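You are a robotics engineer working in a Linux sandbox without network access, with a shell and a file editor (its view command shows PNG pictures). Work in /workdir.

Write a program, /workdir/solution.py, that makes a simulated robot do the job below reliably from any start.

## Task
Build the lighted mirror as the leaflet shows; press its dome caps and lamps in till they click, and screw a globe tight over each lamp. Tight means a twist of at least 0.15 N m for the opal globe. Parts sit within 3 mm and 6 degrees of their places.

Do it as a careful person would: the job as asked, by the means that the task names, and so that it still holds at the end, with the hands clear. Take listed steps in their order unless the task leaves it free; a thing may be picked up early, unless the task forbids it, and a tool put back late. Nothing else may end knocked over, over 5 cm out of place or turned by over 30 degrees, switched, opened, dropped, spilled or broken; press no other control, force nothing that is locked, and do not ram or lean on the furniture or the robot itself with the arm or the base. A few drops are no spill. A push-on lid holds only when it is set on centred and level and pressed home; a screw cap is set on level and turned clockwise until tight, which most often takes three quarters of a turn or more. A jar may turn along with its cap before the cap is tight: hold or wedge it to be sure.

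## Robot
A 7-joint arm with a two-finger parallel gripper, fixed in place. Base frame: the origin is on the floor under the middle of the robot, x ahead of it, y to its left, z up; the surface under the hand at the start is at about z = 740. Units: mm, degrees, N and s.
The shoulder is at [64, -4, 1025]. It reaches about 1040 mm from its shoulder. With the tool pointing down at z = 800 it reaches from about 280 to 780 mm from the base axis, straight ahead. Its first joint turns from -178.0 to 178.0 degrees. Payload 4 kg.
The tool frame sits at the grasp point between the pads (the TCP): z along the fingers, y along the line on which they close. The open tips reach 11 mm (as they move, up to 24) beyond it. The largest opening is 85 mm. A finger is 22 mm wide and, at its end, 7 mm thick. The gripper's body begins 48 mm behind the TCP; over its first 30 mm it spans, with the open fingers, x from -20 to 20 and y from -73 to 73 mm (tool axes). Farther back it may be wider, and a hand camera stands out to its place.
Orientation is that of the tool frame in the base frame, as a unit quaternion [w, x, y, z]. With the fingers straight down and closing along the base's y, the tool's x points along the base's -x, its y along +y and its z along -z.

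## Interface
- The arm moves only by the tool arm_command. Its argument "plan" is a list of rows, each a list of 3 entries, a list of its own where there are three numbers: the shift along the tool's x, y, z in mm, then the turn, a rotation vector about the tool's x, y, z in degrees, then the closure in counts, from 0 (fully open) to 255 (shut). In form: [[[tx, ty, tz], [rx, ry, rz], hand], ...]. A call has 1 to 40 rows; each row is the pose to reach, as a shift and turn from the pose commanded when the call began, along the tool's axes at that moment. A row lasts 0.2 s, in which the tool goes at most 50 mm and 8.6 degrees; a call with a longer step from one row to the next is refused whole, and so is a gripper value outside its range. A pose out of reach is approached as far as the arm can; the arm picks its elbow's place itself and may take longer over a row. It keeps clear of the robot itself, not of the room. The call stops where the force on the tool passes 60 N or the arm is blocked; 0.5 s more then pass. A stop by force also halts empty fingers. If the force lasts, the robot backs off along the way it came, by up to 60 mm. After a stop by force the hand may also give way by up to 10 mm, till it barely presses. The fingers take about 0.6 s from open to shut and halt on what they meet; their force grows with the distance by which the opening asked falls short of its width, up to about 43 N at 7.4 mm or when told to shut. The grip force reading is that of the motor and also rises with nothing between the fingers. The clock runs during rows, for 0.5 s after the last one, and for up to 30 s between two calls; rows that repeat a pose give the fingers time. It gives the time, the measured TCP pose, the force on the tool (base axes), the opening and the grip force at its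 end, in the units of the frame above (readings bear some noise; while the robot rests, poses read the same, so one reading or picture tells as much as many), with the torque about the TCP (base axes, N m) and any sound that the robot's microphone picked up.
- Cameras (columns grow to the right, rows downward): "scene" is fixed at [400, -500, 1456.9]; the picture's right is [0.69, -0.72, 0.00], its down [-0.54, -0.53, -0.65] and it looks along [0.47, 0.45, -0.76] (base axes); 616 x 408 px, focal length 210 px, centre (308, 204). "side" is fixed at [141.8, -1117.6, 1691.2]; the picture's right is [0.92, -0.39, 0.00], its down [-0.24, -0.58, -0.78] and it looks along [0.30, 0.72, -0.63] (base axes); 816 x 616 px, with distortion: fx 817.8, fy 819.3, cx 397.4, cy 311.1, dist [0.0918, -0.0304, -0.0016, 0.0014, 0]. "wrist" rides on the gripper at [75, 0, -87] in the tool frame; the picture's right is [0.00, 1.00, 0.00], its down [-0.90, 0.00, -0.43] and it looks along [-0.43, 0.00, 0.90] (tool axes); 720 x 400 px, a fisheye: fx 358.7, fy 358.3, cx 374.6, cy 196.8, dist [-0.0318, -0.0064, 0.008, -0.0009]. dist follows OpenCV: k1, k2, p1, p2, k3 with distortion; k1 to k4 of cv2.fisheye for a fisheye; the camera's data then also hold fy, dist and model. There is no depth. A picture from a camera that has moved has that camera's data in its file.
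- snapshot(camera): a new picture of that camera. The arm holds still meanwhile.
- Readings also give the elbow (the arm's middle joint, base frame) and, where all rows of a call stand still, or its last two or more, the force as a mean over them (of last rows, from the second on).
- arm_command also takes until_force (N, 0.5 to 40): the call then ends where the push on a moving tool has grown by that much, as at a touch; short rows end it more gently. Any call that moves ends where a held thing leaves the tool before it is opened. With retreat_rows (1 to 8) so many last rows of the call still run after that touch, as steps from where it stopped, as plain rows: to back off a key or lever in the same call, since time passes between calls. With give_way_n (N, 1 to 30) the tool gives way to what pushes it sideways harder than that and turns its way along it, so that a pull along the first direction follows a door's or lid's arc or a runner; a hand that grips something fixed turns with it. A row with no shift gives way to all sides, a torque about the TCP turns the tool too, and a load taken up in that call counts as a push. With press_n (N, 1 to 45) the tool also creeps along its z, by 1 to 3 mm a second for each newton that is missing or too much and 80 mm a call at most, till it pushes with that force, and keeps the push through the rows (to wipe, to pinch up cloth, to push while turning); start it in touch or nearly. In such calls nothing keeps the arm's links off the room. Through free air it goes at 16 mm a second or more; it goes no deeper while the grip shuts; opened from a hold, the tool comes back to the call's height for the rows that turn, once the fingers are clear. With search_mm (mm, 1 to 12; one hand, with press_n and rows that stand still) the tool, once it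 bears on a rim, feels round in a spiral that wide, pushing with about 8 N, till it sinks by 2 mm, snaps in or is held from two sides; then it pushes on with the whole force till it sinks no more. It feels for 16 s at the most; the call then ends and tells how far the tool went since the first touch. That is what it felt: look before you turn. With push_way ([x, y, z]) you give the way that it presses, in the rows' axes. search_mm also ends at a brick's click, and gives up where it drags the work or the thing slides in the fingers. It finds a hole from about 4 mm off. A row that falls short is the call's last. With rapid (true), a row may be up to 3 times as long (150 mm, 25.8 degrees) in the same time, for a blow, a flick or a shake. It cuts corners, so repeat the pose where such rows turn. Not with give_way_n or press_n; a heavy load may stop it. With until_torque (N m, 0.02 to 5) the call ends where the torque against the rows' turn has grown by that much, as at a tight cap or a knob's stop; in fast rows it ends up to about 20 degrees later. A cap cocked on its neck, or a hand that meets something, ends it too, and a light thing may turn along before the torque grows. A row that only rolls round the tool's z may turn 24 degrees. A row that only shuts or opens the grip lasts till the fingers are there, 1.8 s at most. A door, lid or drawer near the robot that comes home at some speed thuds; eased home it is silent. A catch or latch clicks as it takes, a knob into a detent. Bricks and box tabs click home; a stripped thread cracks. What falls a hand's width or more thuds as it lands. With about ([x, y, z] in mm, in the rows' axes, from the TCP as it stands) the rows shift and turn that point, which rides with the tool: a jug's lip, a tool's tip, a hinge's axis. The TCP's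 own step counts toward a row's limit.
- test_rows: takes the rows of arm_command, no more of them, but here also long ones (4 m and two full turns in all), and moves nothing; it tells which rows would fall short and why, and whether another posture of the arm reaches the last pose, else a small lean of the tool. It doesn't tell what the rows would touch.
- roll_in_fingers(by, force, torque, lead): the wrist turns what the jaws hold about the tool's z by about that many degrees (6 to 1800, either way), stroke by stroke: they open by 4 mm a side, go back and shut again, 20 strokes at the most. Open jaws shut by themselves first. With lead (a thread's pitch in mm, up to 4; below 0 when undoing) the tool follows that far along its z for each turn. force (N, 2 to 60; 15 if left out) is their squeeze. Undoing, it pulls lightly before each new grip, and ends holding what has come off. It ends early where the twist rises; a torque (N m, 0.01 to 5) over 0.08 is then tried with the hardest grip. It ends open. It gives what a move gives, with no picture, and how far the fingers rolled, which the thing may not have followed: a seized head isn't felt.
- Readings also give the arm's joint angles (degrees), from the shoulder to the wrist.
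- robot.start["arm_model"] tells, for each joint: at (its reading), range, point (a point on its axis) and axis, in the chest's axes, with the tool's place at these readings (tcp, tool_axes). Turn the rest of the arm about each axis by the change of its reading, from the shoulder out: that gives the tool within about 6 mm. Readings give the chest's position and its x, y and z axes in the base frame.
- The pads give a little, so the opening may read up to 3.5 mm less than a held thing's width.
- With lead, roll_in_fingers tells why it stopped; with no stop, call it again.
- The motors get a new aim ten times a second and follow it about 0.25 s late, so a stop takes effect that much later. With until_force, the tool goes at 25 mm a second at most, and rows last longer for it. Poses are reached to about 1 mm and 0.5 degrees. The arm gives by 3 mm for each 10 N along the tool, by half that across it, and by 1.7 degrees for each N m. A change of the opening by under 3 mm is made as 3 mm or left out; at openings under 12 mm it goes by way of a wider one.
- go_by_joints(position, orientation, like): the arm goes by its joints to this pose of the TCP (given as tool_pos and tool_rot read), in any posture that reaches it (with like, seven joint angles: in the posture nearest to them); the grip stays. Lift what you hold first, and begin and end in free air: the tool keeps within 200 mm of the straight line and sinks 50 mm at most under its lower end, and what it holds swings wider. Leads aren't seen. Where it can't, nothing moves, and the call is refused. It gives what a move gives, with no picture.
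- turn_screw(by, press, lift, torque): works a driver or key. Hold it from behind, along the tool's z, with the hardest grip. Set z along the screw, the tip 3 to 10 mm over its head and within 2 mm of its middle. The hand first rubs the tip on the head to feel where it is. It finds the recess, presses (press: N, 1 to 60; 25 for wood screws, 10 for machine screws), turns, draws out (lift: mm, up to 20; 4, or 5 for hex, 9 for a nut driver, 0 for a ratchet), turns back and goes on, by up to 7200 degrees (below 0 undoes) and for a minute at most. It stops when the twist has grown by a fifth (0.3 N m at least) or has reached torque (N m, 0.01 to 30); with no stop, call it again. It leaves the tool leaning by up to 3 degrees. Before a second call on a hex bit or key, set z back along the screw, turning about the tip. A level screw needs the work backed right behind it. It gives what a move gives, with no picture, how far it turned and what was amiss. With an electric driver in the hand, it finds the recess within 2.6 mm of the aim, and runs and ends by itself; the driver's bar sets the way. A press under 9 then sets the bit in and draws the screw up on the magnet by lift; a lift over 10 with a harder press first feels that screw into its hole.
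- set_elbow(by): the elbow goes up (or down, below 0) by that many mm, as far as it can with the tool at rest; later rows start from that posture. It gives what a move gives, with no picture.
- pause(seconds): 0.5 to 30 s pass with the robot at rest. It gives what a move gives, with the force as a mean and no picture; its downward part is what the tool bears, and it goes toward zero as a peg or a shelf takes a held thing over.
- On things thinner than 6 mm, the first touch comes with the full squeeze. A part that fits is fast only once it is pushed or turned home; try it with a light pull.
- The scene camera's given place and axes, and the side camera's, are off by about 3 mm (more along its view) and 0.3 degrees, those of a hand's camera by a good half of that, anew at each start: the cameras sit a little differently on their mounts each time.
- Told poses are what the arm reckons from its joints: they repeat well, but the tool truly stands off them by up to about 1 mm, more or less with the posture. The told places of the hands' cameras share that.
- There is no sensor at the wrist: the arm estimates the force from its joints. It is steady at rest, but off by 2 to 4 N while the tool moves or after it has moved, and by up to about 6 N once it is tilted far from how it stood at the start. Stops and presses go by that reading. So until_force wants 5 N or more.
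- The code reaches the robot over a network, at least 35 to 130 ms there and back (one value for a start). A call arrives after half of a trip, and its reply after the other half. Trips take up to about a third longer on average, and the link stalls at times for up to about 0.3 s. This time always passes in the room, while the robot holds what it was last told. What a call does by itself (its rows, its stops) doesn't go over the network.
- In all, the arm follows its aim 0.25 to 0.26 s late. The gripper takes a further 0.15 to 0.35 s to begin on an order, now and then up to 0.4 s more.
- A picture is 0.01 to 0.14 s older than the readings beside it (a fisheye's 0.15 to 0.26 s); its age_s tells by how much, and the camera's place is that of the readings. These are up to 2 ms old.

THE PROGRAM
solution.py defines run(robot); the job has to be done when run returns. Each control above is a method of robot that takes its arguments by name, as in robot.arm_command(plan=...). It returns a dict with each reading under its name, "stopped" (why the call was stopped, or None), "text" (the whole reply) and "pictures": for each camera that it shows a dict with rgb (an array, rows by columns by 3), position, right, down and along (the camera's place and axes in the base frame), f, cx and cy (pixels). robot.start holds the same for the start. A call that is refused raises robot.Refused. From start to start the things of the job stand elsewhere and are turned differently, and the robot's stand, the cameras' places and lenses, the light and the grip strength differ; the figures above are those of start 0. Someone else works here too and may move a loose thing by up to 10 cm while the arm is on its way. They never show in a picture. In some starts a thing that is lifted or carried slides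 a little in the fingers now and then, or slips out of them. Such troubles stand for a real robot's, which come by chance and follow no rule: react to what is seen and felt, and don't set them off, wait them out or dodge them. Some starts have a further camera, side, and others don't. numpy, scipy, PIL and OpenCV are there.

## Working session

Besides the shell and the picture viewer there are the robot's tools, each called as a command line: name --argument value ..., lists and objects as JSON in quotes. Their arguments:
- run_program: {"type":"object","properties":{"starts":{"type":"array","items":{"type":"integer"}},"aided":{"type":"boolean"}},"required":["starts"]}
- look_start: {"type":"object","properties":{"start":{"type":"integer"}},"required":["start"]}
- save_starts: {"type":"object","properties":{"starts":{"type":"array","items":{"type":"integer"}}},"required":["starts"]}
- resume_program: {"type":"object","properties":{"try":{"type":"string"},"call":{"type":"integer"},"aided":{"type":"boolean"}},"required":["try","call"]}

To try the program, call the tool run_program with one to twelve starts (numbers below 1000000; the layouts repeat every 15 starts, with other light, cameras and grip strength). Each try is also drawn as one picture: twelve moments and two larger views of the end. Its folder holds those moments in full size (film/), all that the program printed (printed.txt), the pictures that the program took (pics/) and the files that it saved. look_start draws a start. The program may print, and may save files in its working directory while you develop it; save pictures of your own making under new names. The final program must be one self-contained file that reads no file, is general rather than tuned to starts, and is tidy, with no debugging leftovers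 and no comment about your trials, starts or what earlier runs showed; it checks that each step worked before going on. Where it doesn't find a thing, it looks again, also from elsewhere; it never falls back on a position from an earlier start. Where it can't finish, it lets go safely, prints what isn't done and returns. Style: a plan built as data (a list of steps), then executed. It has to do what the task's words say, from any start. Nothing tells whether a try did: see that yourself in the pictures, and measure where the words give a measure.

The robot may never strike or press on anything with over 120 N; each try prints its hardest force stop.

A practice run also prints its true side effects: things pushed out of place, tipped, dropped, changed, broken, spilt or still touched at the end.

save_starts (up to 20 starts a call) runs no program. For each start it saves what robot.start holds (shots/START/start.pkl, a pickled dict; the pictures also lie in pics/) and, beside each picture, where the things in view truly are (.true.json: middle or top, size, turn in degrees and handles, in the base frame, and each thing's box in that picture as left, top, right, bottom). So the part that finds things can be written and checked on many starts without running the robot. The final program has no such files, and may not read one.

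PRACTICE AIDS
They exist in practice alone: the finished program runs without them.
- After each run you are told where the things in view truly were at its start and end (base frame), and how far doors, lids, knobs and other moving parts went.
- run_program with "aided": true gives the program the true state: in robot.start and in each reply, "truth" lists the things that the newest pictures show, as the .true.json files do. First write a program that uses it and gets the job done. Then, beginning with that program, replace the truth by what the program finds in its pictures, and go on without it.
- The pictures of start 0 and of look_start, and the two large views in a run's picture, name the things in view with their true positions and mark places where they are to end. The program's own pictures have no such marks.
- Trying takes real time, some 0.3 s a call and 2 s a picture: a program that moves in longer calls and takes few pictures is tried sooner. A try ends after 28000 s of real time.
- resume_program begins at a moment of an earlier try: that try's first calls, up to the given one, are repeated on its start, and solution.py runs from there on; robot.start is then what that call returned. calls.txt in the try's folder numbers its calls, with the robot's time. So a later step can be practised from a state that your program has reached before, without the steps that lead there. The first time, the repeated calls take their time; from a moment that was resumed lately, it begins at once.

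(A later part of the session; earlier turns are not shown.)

```bash
cd /workdir; cat src/30_things.py src/35_table.py
```

```text
# ---------------------------------------------------------------- the things of the job

FRAME_BODY = Edged(np.vstack([slab(np.subtract(FRAME_HALF, inset), z) for inset, z in
                              ((4, 0), (1.2, 1.2), (0, 4), (0, 18), (1.2, 20.8), (4, FRAME_TOP))]), BLUE, 1)
FRAME_PANEL = Edged(slab(PANEL_HALF, FRAME_TOP), BLUE, -1)
FRAME_RINGS = [Edged(turned_shape((16.1, FRAME_TOP), (16.1, 24.2), (8, SOCKET_TOP), count=48) + (*at, 0), BLUE, -1,
                     straight=False) for at in SOCKETS]
PANE_GLASS = Edged(slab(PANE_HALF, 0, PANE_THICK), RED, 0)
PANE_BOSS = turned_shape((BOSS_RADIUS, 0), (BOSS_RADIUS, BOSS_TOP)) + (BOSS_AT, 0, 0)
BOSS_RIM = Edged(turned_shape((BOSS_RADIUS, BOSS_TOP), count=48) + (BOSS_AT, 0, 0), GREEN, 0, straight=False)
PANE_POINTS = dotted([PANE_GLASS.points], 8)
BOARD_EDGE = Edged(slab(BOARD_HALF, BOARD_TOP), RED, 1)
RACK_BODY = Edged(slab(RACK_HALF, BOARD_TOP, RACK_TOP), BLUE, 1)
LEAFLET_SHEET = Edged(apply(rot_y(LEAFLET_LEAN), box((0,), (-LEAFLET_HALF, LEAFLET_HALF), (0, LEAFLET_LENGTH))), BLUE, 1)


@dataclass(eq=False)
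class Kind:
    """A kind of small part. Its axes: z from the middle of its foot toward its top."""
    name: str
    look: Painted
    middle: float       # height of its middle over the foot
    radius: float       # of a ball round the middle that holds it
    core: np.ndarray    # points inside it ...
    girth: float        # ... and how far from them nothing else can be
    contacts: np.ndarray  # where pads can bear on it from the side
    rests: tuple        # tilts at which it lies still, the handiest first
    pitches: tuple      # range of the hand's pitch in which it can be put in
    spins: int          # in how many ways round it goes in
    entry: float        # how far above its seat it first meets the pin or socket
    bare: float         # how much of it, from the foot up, the fingers must leave free
    hover: float        # how far above its seat it is clear to move sideways
    give: tuple         # how far gripping may move it, along and about its axes (y is the line of closing)

    @cached_property
    def points(self):
        return np.vstack(self.look.pieces)

    def lying(self, centre, heading, tilt):
        """The pose with the middle at centre and the top leaning away from heading."""
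        return flat_pose(*centre, heading) @ rot_y(-tilt) @ shift(0, 0, -self.middle)


def on_axis(low, high):
    return np.array([(0, 0, z) for z in np.linspace(low, high, 17)])


CAP = Kind("dome cap",
           Painted([turned_shape((7.9, 0), (7.9, 5), (7.5, 9), (6, 11.5), (3.5, 13.2), (1, 14))], GOLD, shiny=True),
           middle=7.0, radius=11.0, core=on_axis(7, 7), girth=4.5,
           contacts=on_axis(1, 9), rests=(0, 90, 180), pitches=(-16, 16), spins=24,
           entry=8.0, bare=2.2, hover=22.0, give=())
LAMP = Kind("capsule lamp",
            Painted([turned_shape((7.12, 10), (7.12, 29.6), (5, 31.7)), box((-6.05, 6.05), (-2.7, 2.7), (0, 10))], WHITE,
                    [(apply(rot_z(a), box((7.12,), (-1.63, 1.63), (z - 1.86, z + 1.86))), rot_z(a)[:3, 0])
                     for a in range(0, 360, 60) for z in (14.6, 20.1, 25.6)]),
            middle=17.0, radius=18.0, core=on_axis(8, 25), girth=4.0,
            contacts=on_axis(12, 29), rests=(90,), pitches=(-46, -15), spins=2,
            entry=8.0, bare=9.0, hover=24.0, give=(0, 0, 3, 0, 0, 30))
GLOBE = Kind("opal globe",
             Painted([turned_shape(*[(21.5 * math.sin(a), 24.5 + 21.5 * math.cos(a))
                                     for a in np.radians(np.arange(0, 141, 10))], count=36),
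                      turned_shape((12.5, 0), (12.5, 9))], WHITE),
             middle=24.5, radius=27.5, core=on_axis(24.5, 24.5), girth=14.0, contacts=None,
             rests=(0, 67, 105, 150), pitches=(-3, 3), spins=24, entry=7.0, bare=9.0, hover=46.0, give=())
CAP_HOLE = turned_shape((1.2, 0), count=8), turned_shape((4.2, 0), (6, 0), count=16)    # points in it, and round it
GLOBE_HOLE = turned_shape((3, 0)), turned_shape((15, 30))


@dataclass(eq=False)
class Part:
    kind: Kind
    pose: np.ndarray
    likeness: float = 1.0

    @property
    def centre(self):
        return apply(self.pose, (0, 0, self.kind.middle))

    @property
    def points(self):
        return apply(self.pose, self.kind.points)

    @property
    def bulk(self):
        """Flat-topped bodies that cover it. Low parts count as higher, so that no finger is planned onto one."""
        if self.kind is not GLOBE:
            return [self.points + 6 * UP]
        return [np.vstack([self.points[:, :2].T, np.full(len(self.points), self.centre[2] + 10)]).T] + [
            turned_shape(ring) + self.centre for ring in ((19.5, 16), (15, 22))]

    @property
    def tilt(self):
        return angle_between(self.pose[:3, 2], UP)

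    def axes(self, side=None):
        """Axes at the middle with z along the part, and y toward side or else level."""
        z = self.pose[:3, 2]
        if side is None:
            side = np.cross(UP, z) if abs(z[2]) < 0.99 else self.pose[:3, 1]
        x = np.cross(side, z) / norm(np.cross(side, z))
        axes = shift(*self.centre)
        axes[:3, :3] = np.column_stack([x, np.cross(z, x), z])
        return axes

    def overlaps(self, other):
        cores = [apply(part.pose, part.kind.core) for part in (self, other)]
        return np.linalg.norm(cores[0][:, None] - cores[1], axis=-1).min() < self.kind.girth + other.kind.girth


def hole_evidence(views, part):
    """1 where the dark hole shows at the foot of a cap or globe, -1 where it should and doesn't, else 0."""
    def contrast(view, pose, hole, body, share):
        hole, body = (view.at(view.rgb[..., GREEN], apply(pose, points)) for points in (hole, body))
        return np.median(hole) / (np.percentile(body, share) + 1)

    facing = [view for view in views if angle_between(view.eye - part.pose[:3, 3], -part.pose[:3, 2]) < 60]
    if part.kind is GLOBE:
        return np.sign(sum(np.sign(0.65 - contrast(view, part.pose, *GLOBE_HOLE, 35)) for view in facing))
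    steps = np.arange(-2, 2.1) * (1.2 if part.tilt > 150 else 0.5)
    contrasts = [contrast(view, part.pose @ shift(x, y, 0), *CAP_HOLE, 10) for view in facing for x in steps for y in steps]
    return np.sign(0.5 - min(contrasts, default=0.5))


def refine(view, part, axes, slack):
    """Fits a part whose pose is nearly known; slack is along and about the given axes."""
    kind = part.kind
    patch = Patch(view, kind.look, part.centre, kind.radius + 10)
    rolls = (0, -20, 20, -40, 40) if slack[5] > 20 else (0,)
    pose = min((fit_drawing([patch], part.pose @ rot_z(roll), axes, slack, (4, 3, 2, 1.2, 0.8)) for roll in rolls),
               key=lambda pose: misfit([patch], pose, 0.7) + 0.002 * norm(turn_of(inverse(pose) @ part.pose)))
    patch.behind = patch.surroundings(pose)
    pose = fit_drawing([patch], pose, axes, np.minimum(slack, (1, 1, 1, 2, 2, 5)), (1.2, 0.8))
    return Part(kind, pose, patch.likeness(pose))


def outline_misfit(patches, part):
    """The misfit of a part's outline alone: in each picture it may shift and change its size."""
    total = 0
    for patch in patches:
        axes = shift(*part.centre) @ swing(UP, patch.view.eye - part.centre)
        total += misfit([patch], fit_drawing([patch], part.pose, axes, (3, 3, 40, 0, 0, 0), (1.2, 0.8)), 0.7)
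    return total


def measure(kind, views, centre):
    """Finds how a part lies near centre by trying the ways in which it can."""
    patches = [Patch(view, kind.look, centre, kind.radius + 12) for view in views]

    def best(poses, count, blur):
        return sorted(poses, key=lambda pose: misfit(patches, pose, blur))[:count]

    def fitted(pose, blurs):
        lies = pose[2, 2] < 0.9 and (kind is GLOBE or pose[2, 2] > -0.9)
        slack = 4, 6, 6, 20 * lies, {CAP: 0, LAMP: 6, GLOBE: 20}[kind] * lies, 30 * (kind is LAMP)
        return fit_drawing(patches, pose, Part(kind, pose).axes(), slack, blurs)

    def cost(pose):
        part, lies = Part(kind, pose), pose[2, 2] < 0.9
        bias = 1 if kind is LAMP else 0.3 ** hole_evidence(views, part)
        if kind is CAP:
            return (outline_misfit(patches, part) + 0.3 * misfit(patches, pose, 0.7)) * bias * 1.45 ** lies
        unsteady = kind is GLOBE and 10 < part.tilt < 57
        return misfit(patches, pose, 0.7) * bias * 1.1 ** lies * 3 ** unsteady

    poses = []
    for tilt in kind.rests:
        if poses:
            centre = Part(kind, poses[0]).centre
        slides = (-8, 0, 8) if kind is LAMP else (0,)
        guesses = [kind.lying(centre, heading, tilt) @ shift(0, 0, slide)
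                   for heading in (range(0, 360, 20) if tilt % 180 else [0]) for slide in slides]
        if poses and kind is CAP:
            poses += sorted(guesses, key=cost)[:2]
        else:
            poses += [fitted(pose, (4, 4, 3, 2, 1.5)) for pose in best(guesses, 3, 1.5 if poses else 4)]
    if kind is LAMP:
        poses = best([pose @ flip @ rot_z(roll) for pose in poses for roll in range(0, 180, 15)
                      for flip in (np.eye(4), shift(0, 0, 41) @ rot_x(180))], 4, 1.5)
    pose = min((fitted(pose, (2, 1.2, 0.7, 0.7)) for pose in poses), key=cost)
    return Part(kind, pose, float(np.mean([patch.likeness(pose) for patch in patches])))
# ---------------------------------------------------------------- the table seen from above

def whiteness(tints):
    return nearness(tints, WHITE, 0.12) * np.clip((tints[..., 2] - 0.55) / 0.2, 0, 1)


def woodness(tints):
    return nearness(tints, (0, 0), 0.1) * (tints[..., 2] > 0)


def spots_of(kind, chart, tints, region, count):
    """The cells of a chart at which its tints best show a lone spot of this kind's colour and size."""
    if kind is CAP:
        return chart.blobs(np.clip(-tints[..., 1] / 0.3, 0, 1) * region, 8, count)
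    if kind is LAMP:
        return chart.blobs(cv2.morphologyEx(whiteness(tints), cv2.MORPH_CLOSE, disc(2)) * region, 9, count)
    return chart.blobs(whiteness(tints) * region, 20, count)


class Chart:
    """A grid laid on the table."""

    def __init__(self, origin, xs, ys, cell):
        self.origin, self.low, self.cell = origin, np.array([xs[0], ys[0]]), cell
        self.to_local = inverse(origin)
        self.level = origin[2, 3]
        xy = np.dstack(np.meshgrid(np.arange(*xs, cell), np.arange(*ys, cell), indexing="ij"))
        self.shape = xy.shape[:2]
        self.ground = apply(origin, np.dstack([xy, np.zeros(self.shape)]))

    def cells(self, points):
        return (apply(self.to_local, points)[..., :2] - self.low) / self.cell

    def at(self, layer, points):
        cells = np.clip(np.rint(self.cells(points)).astype(int), 0, np.subtract(self.shape, 1))
        return layer[cells[..., 0], cells[..., 1]]

    def footprint(self, points, margin=0):
        mask = np.zeros(self.shape, np.uint8)
        corners = np.round(self.cells(points)[:, ::-1] * 16).astype(np.int32)
        cv2.fillConvexPoly(mask, cv2.convexHull(corners), 1, shift=4)
        return (cv2.dilate(mask, disc(round(margin / self.cell))) if margin else mask) > 0

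    def mosaic(self, views, heights):
        """Tint and light at these heights over each cell, mostly from the steepest views; 0 where none shows it."""
        points = self.ground + UP * np.asarray(heights)[..., None]
        total, weights = 0, 0
        for view in views:
            pixels, rays = view.project(points), view.eye - points
            weight = np.maximum(rays[..., 2] / np.linalg.norm(rays, axis=-1), 0) ** 12 * sample(view.clear, pixels)
            total = total + sample(np.dstack([view.tint, view.light]), pixels) * weight[..., None]
            weights = weights + weight
        return (total / np.where(weights > 1e-5, weights, np.inf)[..., None]).astype(np.float32)

    def find_box(self, inside, outside, half, yaws, band=20, rim=10):
        """The box best filled by one layer along its edge and by another round it: its pose and a score up to 1."""
        def mean(layer, kernel):
            return cv2.filter2D(layer.astype(np.float32), -1, kernel / kernel.sum(), borderType=cv2.BORDER_CONSTANT)

        reach = math.ceil((math.hypot(*half) + rim) / self.cell)
        x, y = np.mgrid[-reach:reach + 1, -reach:reach + 1] * self.cell
        found = []
        for yaw in yaws:
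            cos, sin = math.cos(math.radians(yaw)), math.sin(math.radians(yaw))
            out = np.maximum(np.abs(x * cos + y * sin) - half[0], np.abs(y * cos - x * sin) - half[1])
            score = mean(inside, (out < 0) & (out > -band)) + mean(outside, (out > 0) & (out < rim)) - 1
            found.append((float(score.max()), yaw, np.unravel_index(score.argmax(), self.shape)))
        score, yaw, cell = max(found)
        return flat_pose(*self.ground[cell], bearing(self.origin[:3, 0]) + yaw), score

    def blobs(self, layer, radius, count):
        """The places where layer best shows a lone spot of this radius."""
        inner = cv2.GaussianBlur(layer.astype(np.float32), (0, 0), 0.6 * radius / self.cell)
        score = inner - 0.7 * cv2.GaussianBlur(inner, (0, 0), 1.5 * radius / self.cell)
        peaks = np.argwhere((score >= cv2.dilate(score, disc(round(radius / self.cell)))) & (score > 0.08))
        return sorted(map(tuple, peaks), key=lambda cell: -score[cell])[:count]


def levelled(pose, z=None):
    return flat_pose(*pose[:2, 3], pose[2, 3] if z is None else z, bearing(pose[:3, 0]))


def nearest_views(views, point, count):
    return sorted((v for v in views if v.at(v.clear, [point])[0]), key=lambda v: norm(v.eye - point))[:count]


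def spot_frame(views, shoulder):
    """Roughly where the frame lies, with x away from the robot; None if the pictures do not show it."""
    chart = Chart(shift(0, 0, TABLE_GUESS), (-100, 1100), (-900, 900), 4.0)
    pink = nearness(chart.mosaic(views, FRAME_TOP), PINK, 0.12)
    pose, score = chart.find_box(pink, 1 - pink, FRAME_HALF, range(-90, 90, 3), band=25, rim=14)
    if score < 0.45:
        return None
    return pose if np.dot(pose[:3, 0], pose[:3, 3] - shoulder) > 0 else pose @ rot_z(180)


class Table:
    """What is where on the table."""

    def __init__(self, frame):
        self.chart = Chart(levelled(frame), (-420, 480), (-740, 740), 2.0)
        self.frame = frame
        self.pane = self.board = self.ribs = self.rack = self.leaflet = self.inland = None
        self.pane_home = False
        self.loose, self.seated = [], {}
        self.clutter = np.zeros(self.chart.shape, np.float32)

    # -- heights

    def heap(self, bodies):
        """A chart of the heights of convex bodies, each taken as high as its top."""
        heights = np.zeros(self.chart.shape, np.float32)
        for body in bodies:
            covered = self.chart.footprint(body)
            heights[covered] = np.maximum(heights[covered], body[:, 2].max() - self.chart.level)
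        return heights

    def flat_things(self):
        things = [(self.frame, slab(FRAME_HALF, FRAME_TOP)), (self.pane, PANE_GLASS.points), (self.pane, PANE_BOSS),
< truncated lines 301-342 >
...f.chart.level)
        if self.pane_home:
            self.pane = self.frame @ shift(0, 0, FRAME_TOP)

    def leaflet_bodies(self):
        """Points on the leaflet's foot plate and on the sheet that leans back from its front."""
        if self.leaflet is None:
            return []
        across = np.linspace(-LEAFLET_HALF, LEAFLET_HALF, 9)
        return [apply(self.leaflet, box(np.linspace(0, LEAFLET_FOOT, 9), across, (0,))),
                apply(self.leaflet @ rot_y(LEAFLET_LEAN), box((0,), across, np.linspace(0, LEAFLET_LENGTH, 9)))]

    # -- reading the pictures

    def fit_frame(self, views, held=()):
        """The frame's pose in these pictures, and the share of its outline that fits."""
        covers = [part.points for part in self.seated_parts()] + list(held)
        pieces = [FRAME_BODY] + FRAME_RINGS + ([] if self.pane_home else [FRAME_PANEL])
        slack = np.array([4, 4, 2, 0.3, 0.3, 2])
        return fit_edges([view.without(covers) for view in views], pieces, self.frame, slack, (8, 4, 2, 2))

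    def read(self, views, wanted):
        """Finds everything anew in pictures of the whole table; wanted tells how many parts of each kind lie loose."""
        chart = self.chart
        wood, high = woodness(chart.mosaic(views, 0)), chart.mosaic(views, 20)
        top = self.find_top(wood)
        self.read_frame(views, high)
        self.read_leaflet(views, wood, top & ~chart.footprint(apply(self.frame, slab(FRAME_HALF, 0)), 2))
        views = [view.without(self.leaflet_bodies()) for view in views]
        stand = self.leaflet_heights()
        if not self.pane_home:
            self.read_pane(views, high, top & (stand == 0))
        self.read_rack(views, high, top & (stand == 0))
        floor = self.floor()
        near = chart.mosaic(views, floor + 7)
        cloth = self.cloth_heights(views, top & (near[..., 0] < CLOTH_RED))
        walls = ndimage.maximum_filter1d(top, 61, axis=0, origin=-30) == 0     # none on the robot's side
        self.inland = shrunk(top, 35)
        self.clutter = np.maximum.reduce([stand, cloth, 600.0 * walls]).astype(np.float32)
        free = shrunk(top, 8) & (near[..., 2] > 0) & (stand == 0) & (cloth < 20)
        covers = self.fittings() + ([] if self.pane_home else [apply(self.pane, PANE_GLASS.points)])
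        free &= cv2.dilate(self.heap(covers), disc(1)) < 17
        self.read_parts(views, wanted, free)
        free &= cv2.dilate(cloth, disc(6)) == 0
        for part in self.loose:
            free &= ~chart.footprint(part.points, 10)
        odd = free & (cv2.dilate(floor, disc(4)) < 12) & (nearness(near, (0, 0), 0.16) < 0.3)
        odd = cv2.morphologyEx(odd.astype(np.uint8), cv2.MORPH_OPEN, disc(2))
        self.clutter = np.maximum(self.clutter, odd * (floor + 22))

    @staticmethod
    def find_top(wood):
        labels, _ = ndimage.label(cv2.morphologyEx((wood > 0.5).astype(np.uint8), cv2.MORPH_OPEN, disc(4)))
        sizes = np.bincount(labels.ravel())
        cells = np.argwhere((labels > 0) & (sizes[labels] > 0.15 * sizes[1:].max()))
        return cv2.fillConvexPoly(np.zeros(wood.shape, np.uint8), cv2.convexHull(cells[:, ::-1].copy()), 1) > 0

    def cloth_heights(self, views, blue):
        """How high the cloth can be: a point is on it only where no picture shows the wood behind it."""
        heights = np.zeros(self.chart.shape, np.float32)
        cells = np.argwhere(cv2.morphologyEx(blue.astype(np.uint8), cv2.MORPH_OPEN, disc(2)))
        if len(cells):
            area = tuple(slice(low, high + 1) for low, high in zip(cells.min(0), cells.max(0)))
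            wood = [view.clear * (view.tint[..., 0] > CLOTH_RED / 2).astype(np.float32) for view in views]
            for level in range(5, 50, 5):
                points = self.chart.ground[area] + level * UP
                hidden = [sample(layer, view.project(points)) < 0.5 for view, layer in zip(views, wood)]
                heights[area][blue[area] & np.all(hidden, 0)] = level + 3
        return cv2.morphologyEx(heights, cv2.MORPH_OPEN, disc(1))

    def leaflet_heights(self):
        if self.leaflet is None:
            return np.zeros(self.chart.shape)
        x, y, _ = np.moveaxis(apply(inverse(self.leaflet), self.chart.ground), -1, 0)
        lean = math.radians(LEAFLET_LEAN)
        heights = np.clip(x / math.tan(lean) + 5, 5, LEAFLET_LENGTH * math.cos(lean) + 5)
        return heights * ((x > -2) & (x < LEAFLET_FOOT) & (np.abs(y) < LEAFLET_HALF + 2))

    def read_leaflet(self, views, wood, region):
        """Finds the middle of the leaflet's front edge; x points back from there."""
        rough, score = self.chart.find_box((1 - wood) * region, wood, (50, LEAFLET_HALF), range(-12, 13), band=50)
        if score > 0.3:
            near = nearest_views([view for view in views if view.eye[2] > self.chart.level + 290], rough[:3, 3], 6)
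            pose, _ = max((fit_edges(near, [LEAFLET_SHEET], rough @ shift(-50, y, 0),
                                     np.array([9, 9, 0.1, 0.02, 0.5, 3]), (9, 5, 3, 2)) for y in range(-36, 37, 12)),
                          key=lambda result: result[1])
            self.leaflet = levelled(pose, self.chart.level)

    def read_frame(self, views, tints):
        pink = nearness(tints, PINK, 0.12)
        rough, score = self.chart.find_box(pink, 1 - pink, FRAME_HALF, range(-40, 41, 2), band=25)
        if score < 0.4:
            raise Trouble("the frame is not in sight")
        near = nearest_views(views, rough[:3, 3], 3)
        switch = box((-110,), (-16, -12, 12, 16), (FRAME_TOP,))
        self.frame = min((rough, rough @ rot_z(180)),
                         key=lambda pose: np.mean([v.at(v.rgb[..., RED], apply(pose, switch)) for v in near]))
        self.move_frame(self.fit_frame(near)[0])

    def read_pane(self, views, tints, region):
        """Finds the pane, on its board or on whatever else it may lie, and which way round its boss is."""
        chart = self.chart
        plain = np.maximum(woodness(tints), nearness(tints, PINK, 0.07))
        grey = (1 - plain) * (tints[..., 0] > CLOTH_RED) * region
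        rough, score = chart.find_box(grey, plain, PANE_HALF, range(-90, 90, 3), band=40)
        if score < 0.3:
            raise Trouble("the pane is not in sight")
        near = nearest_views(views, rough[:3, 3], 3)
        fits = [self.fit_pane(near, raised(rough, z), 8) for z in (RIB_TOP, 0, BOARD_TOP, FRAME_TOP, PIN_TOP)]
        pane = max(fits, key=lambda result: result[1] + 0.1 * (result is fits[0]))[0]
        as_is, turned = (fit_edges(near, [BOSS_RIM], pose, np.repeat([0.3, 0.05], 3), (2,))[1]
                         for pose in (pane, pane @ rot_z(180)))
        self.pane = pane @ rot_z(180 * (turned > as_is + 0.1))
        if self.ribs is None:
            self.ribs = levelled(self.pane, chart.level)
            guesses = [self.ribs @ shift(x, y, 0) for x in (-16, 0, 16) for y in range(-48, 49, 16)]
            pose, fit = max((fit_edges(near[:2], [BOARD_EDGE], guess, np.array([9, 9, 0.3, 0.05, 0.05, 3]), (9, 4, 2))
                             for guess in guesses), key=lambda result: result[1])
            self.board = levelled(pose, chart.level) if fit > 0.3 else None

    def read_rack(self, views, tints, region):
        chart = self.chart
        rough, score = chart.find_box(whiteness(tints) * region, woodness(tints), RACK_HALF, range(-30, 31, 2))
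        if score > 0.35:
            pose, _ = fit_edges(nearest_views(views, rough[:3, 3], 3),
                                [RACK_BODY, Edged(BOARD_EDGE.points + (RACK_TO_TRAY, 0, 0), RED, 1)], rough,
                                np.array([4, 4, 0.5, 0.05, 0.05, 2]), (5, 3, 2))
            self.rack = levelled(pose, chart.level)

    @staticmethod
    def fit_pane(views, guess, slack=5.0):
        """The pane's pose and the share of its outline that fits. Height and tilt change only on good evidence."""
        (flat, flat_fit), (free, free_fit) = (
            fit_edges(views, [PANE_GLASS], guess, np.array([slack, slack, dz, tilt, tilt, 3]), (14, 8, 4, 2, 2))
            for dz, tilt in ((0.02, 0.01), (slack, 2)))
        return (free, free_fit) if free_fit > flat_fit + 0.2 else (flat, flat_fit)

    def read_parts(self, views, wanted, free):
        """Tries where parts were last seen and the spots in each kind's colour, and keeps what looks most like them."""
        before, self.loose = self.loose, []
        for kind in (kind for kind in (GLOBE, LAMP, CAP) if wanted[kind]):
            relief, found = self.relief(), self.standing(kind, views) if kind is not GLOBE else []
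            for part in self.loose + self.seated_parts() + found:
                free = free & ~self.chart.footprint(part.points, 4)
            centres = [part.centre for part in before if part.kind is kind and part.likeness > 0.7]
            for centre in centres + self.likely_places(kind, views, free, wanted[kind]):
                sure = [part for part in found if part.likeness > 0.85]
                seeing = nearest_views([v for v in views if relief.shows(v.eye, centre + 7 * UP)], centre, 3)
                if not seeing or len(sure) >= wanted[kind] or any(norm(p.centre - centre) < 7 for p in sure):
                    continue
                part = measure(kind, self.uncluttered(seeing, centre, plain=kind is LAMP), centre)
                part.likeness -= 0.15 * (len(seeing) == 1)
                if part.likeness > 0.35 and norm(part.centre - centre) < kind.radius + 4 and not self.taken(part):
                    found.append(Part(kind, self.grounded(part), part.likeness))
                    found = [p for p in found if not any(p.overlaps(q) and p.likeness < q.likeness for q in found)]
            self.loose += sorted(found, key=lambda part: -part.likeness)[:wanted[kind]]

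    def likely_places(self, kind, views, free, count):
        """Where the middles of loose parts of this kind may be: on the table, on the frame, or over a lamp."""
        chart, heights = self.chart, self.floor() + (24 if kind is GLOBE else 7)
        views = [view.without(part.points for part in self.loose + self.seated_parts() if part.kind is GLOBE)
                 for view in views]
        frame = chart.footprint(apply(self.frame, slab(FRAME_HALF, 0)))
        on_table = [view.on_wood() for view in views] if kind is LAMP else views
        cells = spots_of(kind, chart, chart.mosaic(on_table, heights), free & ~frame, count + 8)
        if self.pane_home and kind is not CAP:
            views = [view.on_frame(apply(self.pane, PANE_GLASS.points)) for view in views]
        cells += spots_of(kind, chart, chart.mosaic(views, heights), free & frame, count + 3)
        return [chart.ground[cell] + UP * heights[cell] for cell in cells] + [
            apply(self.frame, (*at, SOCKET_TOP + 24)) for at in self.free_places(kind) if kind is GLOBE]

    def standing(self, kind, views):
        """Caps or lamps that have fallen onto a free pin or into a free socket, and stand there loose."""
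        parts = [Part(kind, self.frame @ flat_pose(*at, SEAT_HEIGHT + (3 if kind is LAMP else 1), 90))
                 for at in self.free_places(kind)]
        for part in parts:
            seeing = self.uncluttered(nearest_views(views, part.centre, 3), part.centre)
            shares = [Patch(view, kind.look, part.centre, kind.radius + 12).likeness(part.pose) for view in seeing]
            part.likeness = sum(shares) / 3 if kind is LAMP else max(shares, default=0)
        return [part for part in parts if part.likeness > 0.7]

    def on_frame(self, point):
        return bool(np.all(np.abs(apply(inverse(self.frame), point)[:2]) < FRAME_HALF))

    def taken(self, seen, but=None):
        """Whether another part is known to be where this one is seen."""
        seated = [part for part in self.seated_parts() if part.kind is seen.kind or part.kind is GLOBE]
        return any(seen.overlaps(other) for other in self.loose + seated if other is not but)

    def measure_again(self, part, views):
        """The part as close pictures show it.

        Where it fits badly, the spots of its colour near by are tried too, and each picture is left out once.
        """
        views = self.uncluttered(views, part.centre)
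        found = [measure(part.kind, views, part.centre)]
        if found[0].likeness < 0.8:
            chart = Chart(shift(*part.centre), (-50, 50), (-50, 50), 2.0)
            cells = spots_of(part.kind, chart, chart.mosaic(views, 0), 1, 2)
            found += [measure(part.kind, views, chart.ground[cell]) for cell in cells]
            found += [measure(part.kind, pair, part.centre) for pair in itertools.combinations(views, 2) if views[2:]]
        return max(found, key=lambda seen: seen.likeness - self.taken(seen, but=part))

    def uncluttered(self, views, centre, plain=False):
        """The views without the things that hide the part at centre or might be taken for a piece of it."""
        bodies = self.leaflet_bodies() + [part.points for part in self.loose + self.seated_parts()
                                          if part.kind is GLOBE and norm(part.centre - centre) > 22]
        if self.rack is not None:
            bodies.append(apply(self.rack, dotted([RACK_BODY.points], 12)))
        views = [view.without(bodies) for view in views]
        for view in views:
            view.clear[ndimage.binary_dilation(view.tint[..., 0] < CLOTH_RED, iterations=2)] = 0
        if self.pane_home and self.on_frame(centre):
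            return [view.on_frame(apply(self.pane, PANE_GLASS.points)) for view in views]
        return [view.on_wood() for view in views] if plain else views


class Relief:
    """The heights of things on the table, to keep the hand clear of them."""

    def __init__(self, chart, heights):
        self.chart, self.heights = chart, heights + np.float32(chart.level)
        self.grown = {0: self.heights}

    def at(self, points, margin=0):
        """The height of the highest thing within margin of each point."""
        cells = round(margin / self.chart.cell)
        if cells not in self.grown:
            self.grown[cells] = cv2.dilate(self.heights, disc(cells))
        return self.chart.at(self.grown[cells], points)

    def shows(self, eye, point):
        """Whether nothing stands between the eye and a small thing."""
        ray = point + (eye - point) * np.linspace(0.03, 1, 80)[:, None]
        return bool(np.all(ray[:, 2] > self.at(ray) - 3))

    def lack(self, poses, points, margin):
        """By how much each pose would have to rise for these points of it to clear everything."""
        placed = points @ poses[:, :3, :3].transpose(0, 2, 1) + poses[:, None, :3, 3]
        return (self.at(placed, margin) - placed[..., 2]).max(1)

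    def hand_lack(self, poses, width, margin):
        tips, rest = hand_points(round(width))
        return np.maximum(self.lack(poses, tips, margin), self.lack(poses, rest, margin + 4) + 3)
```

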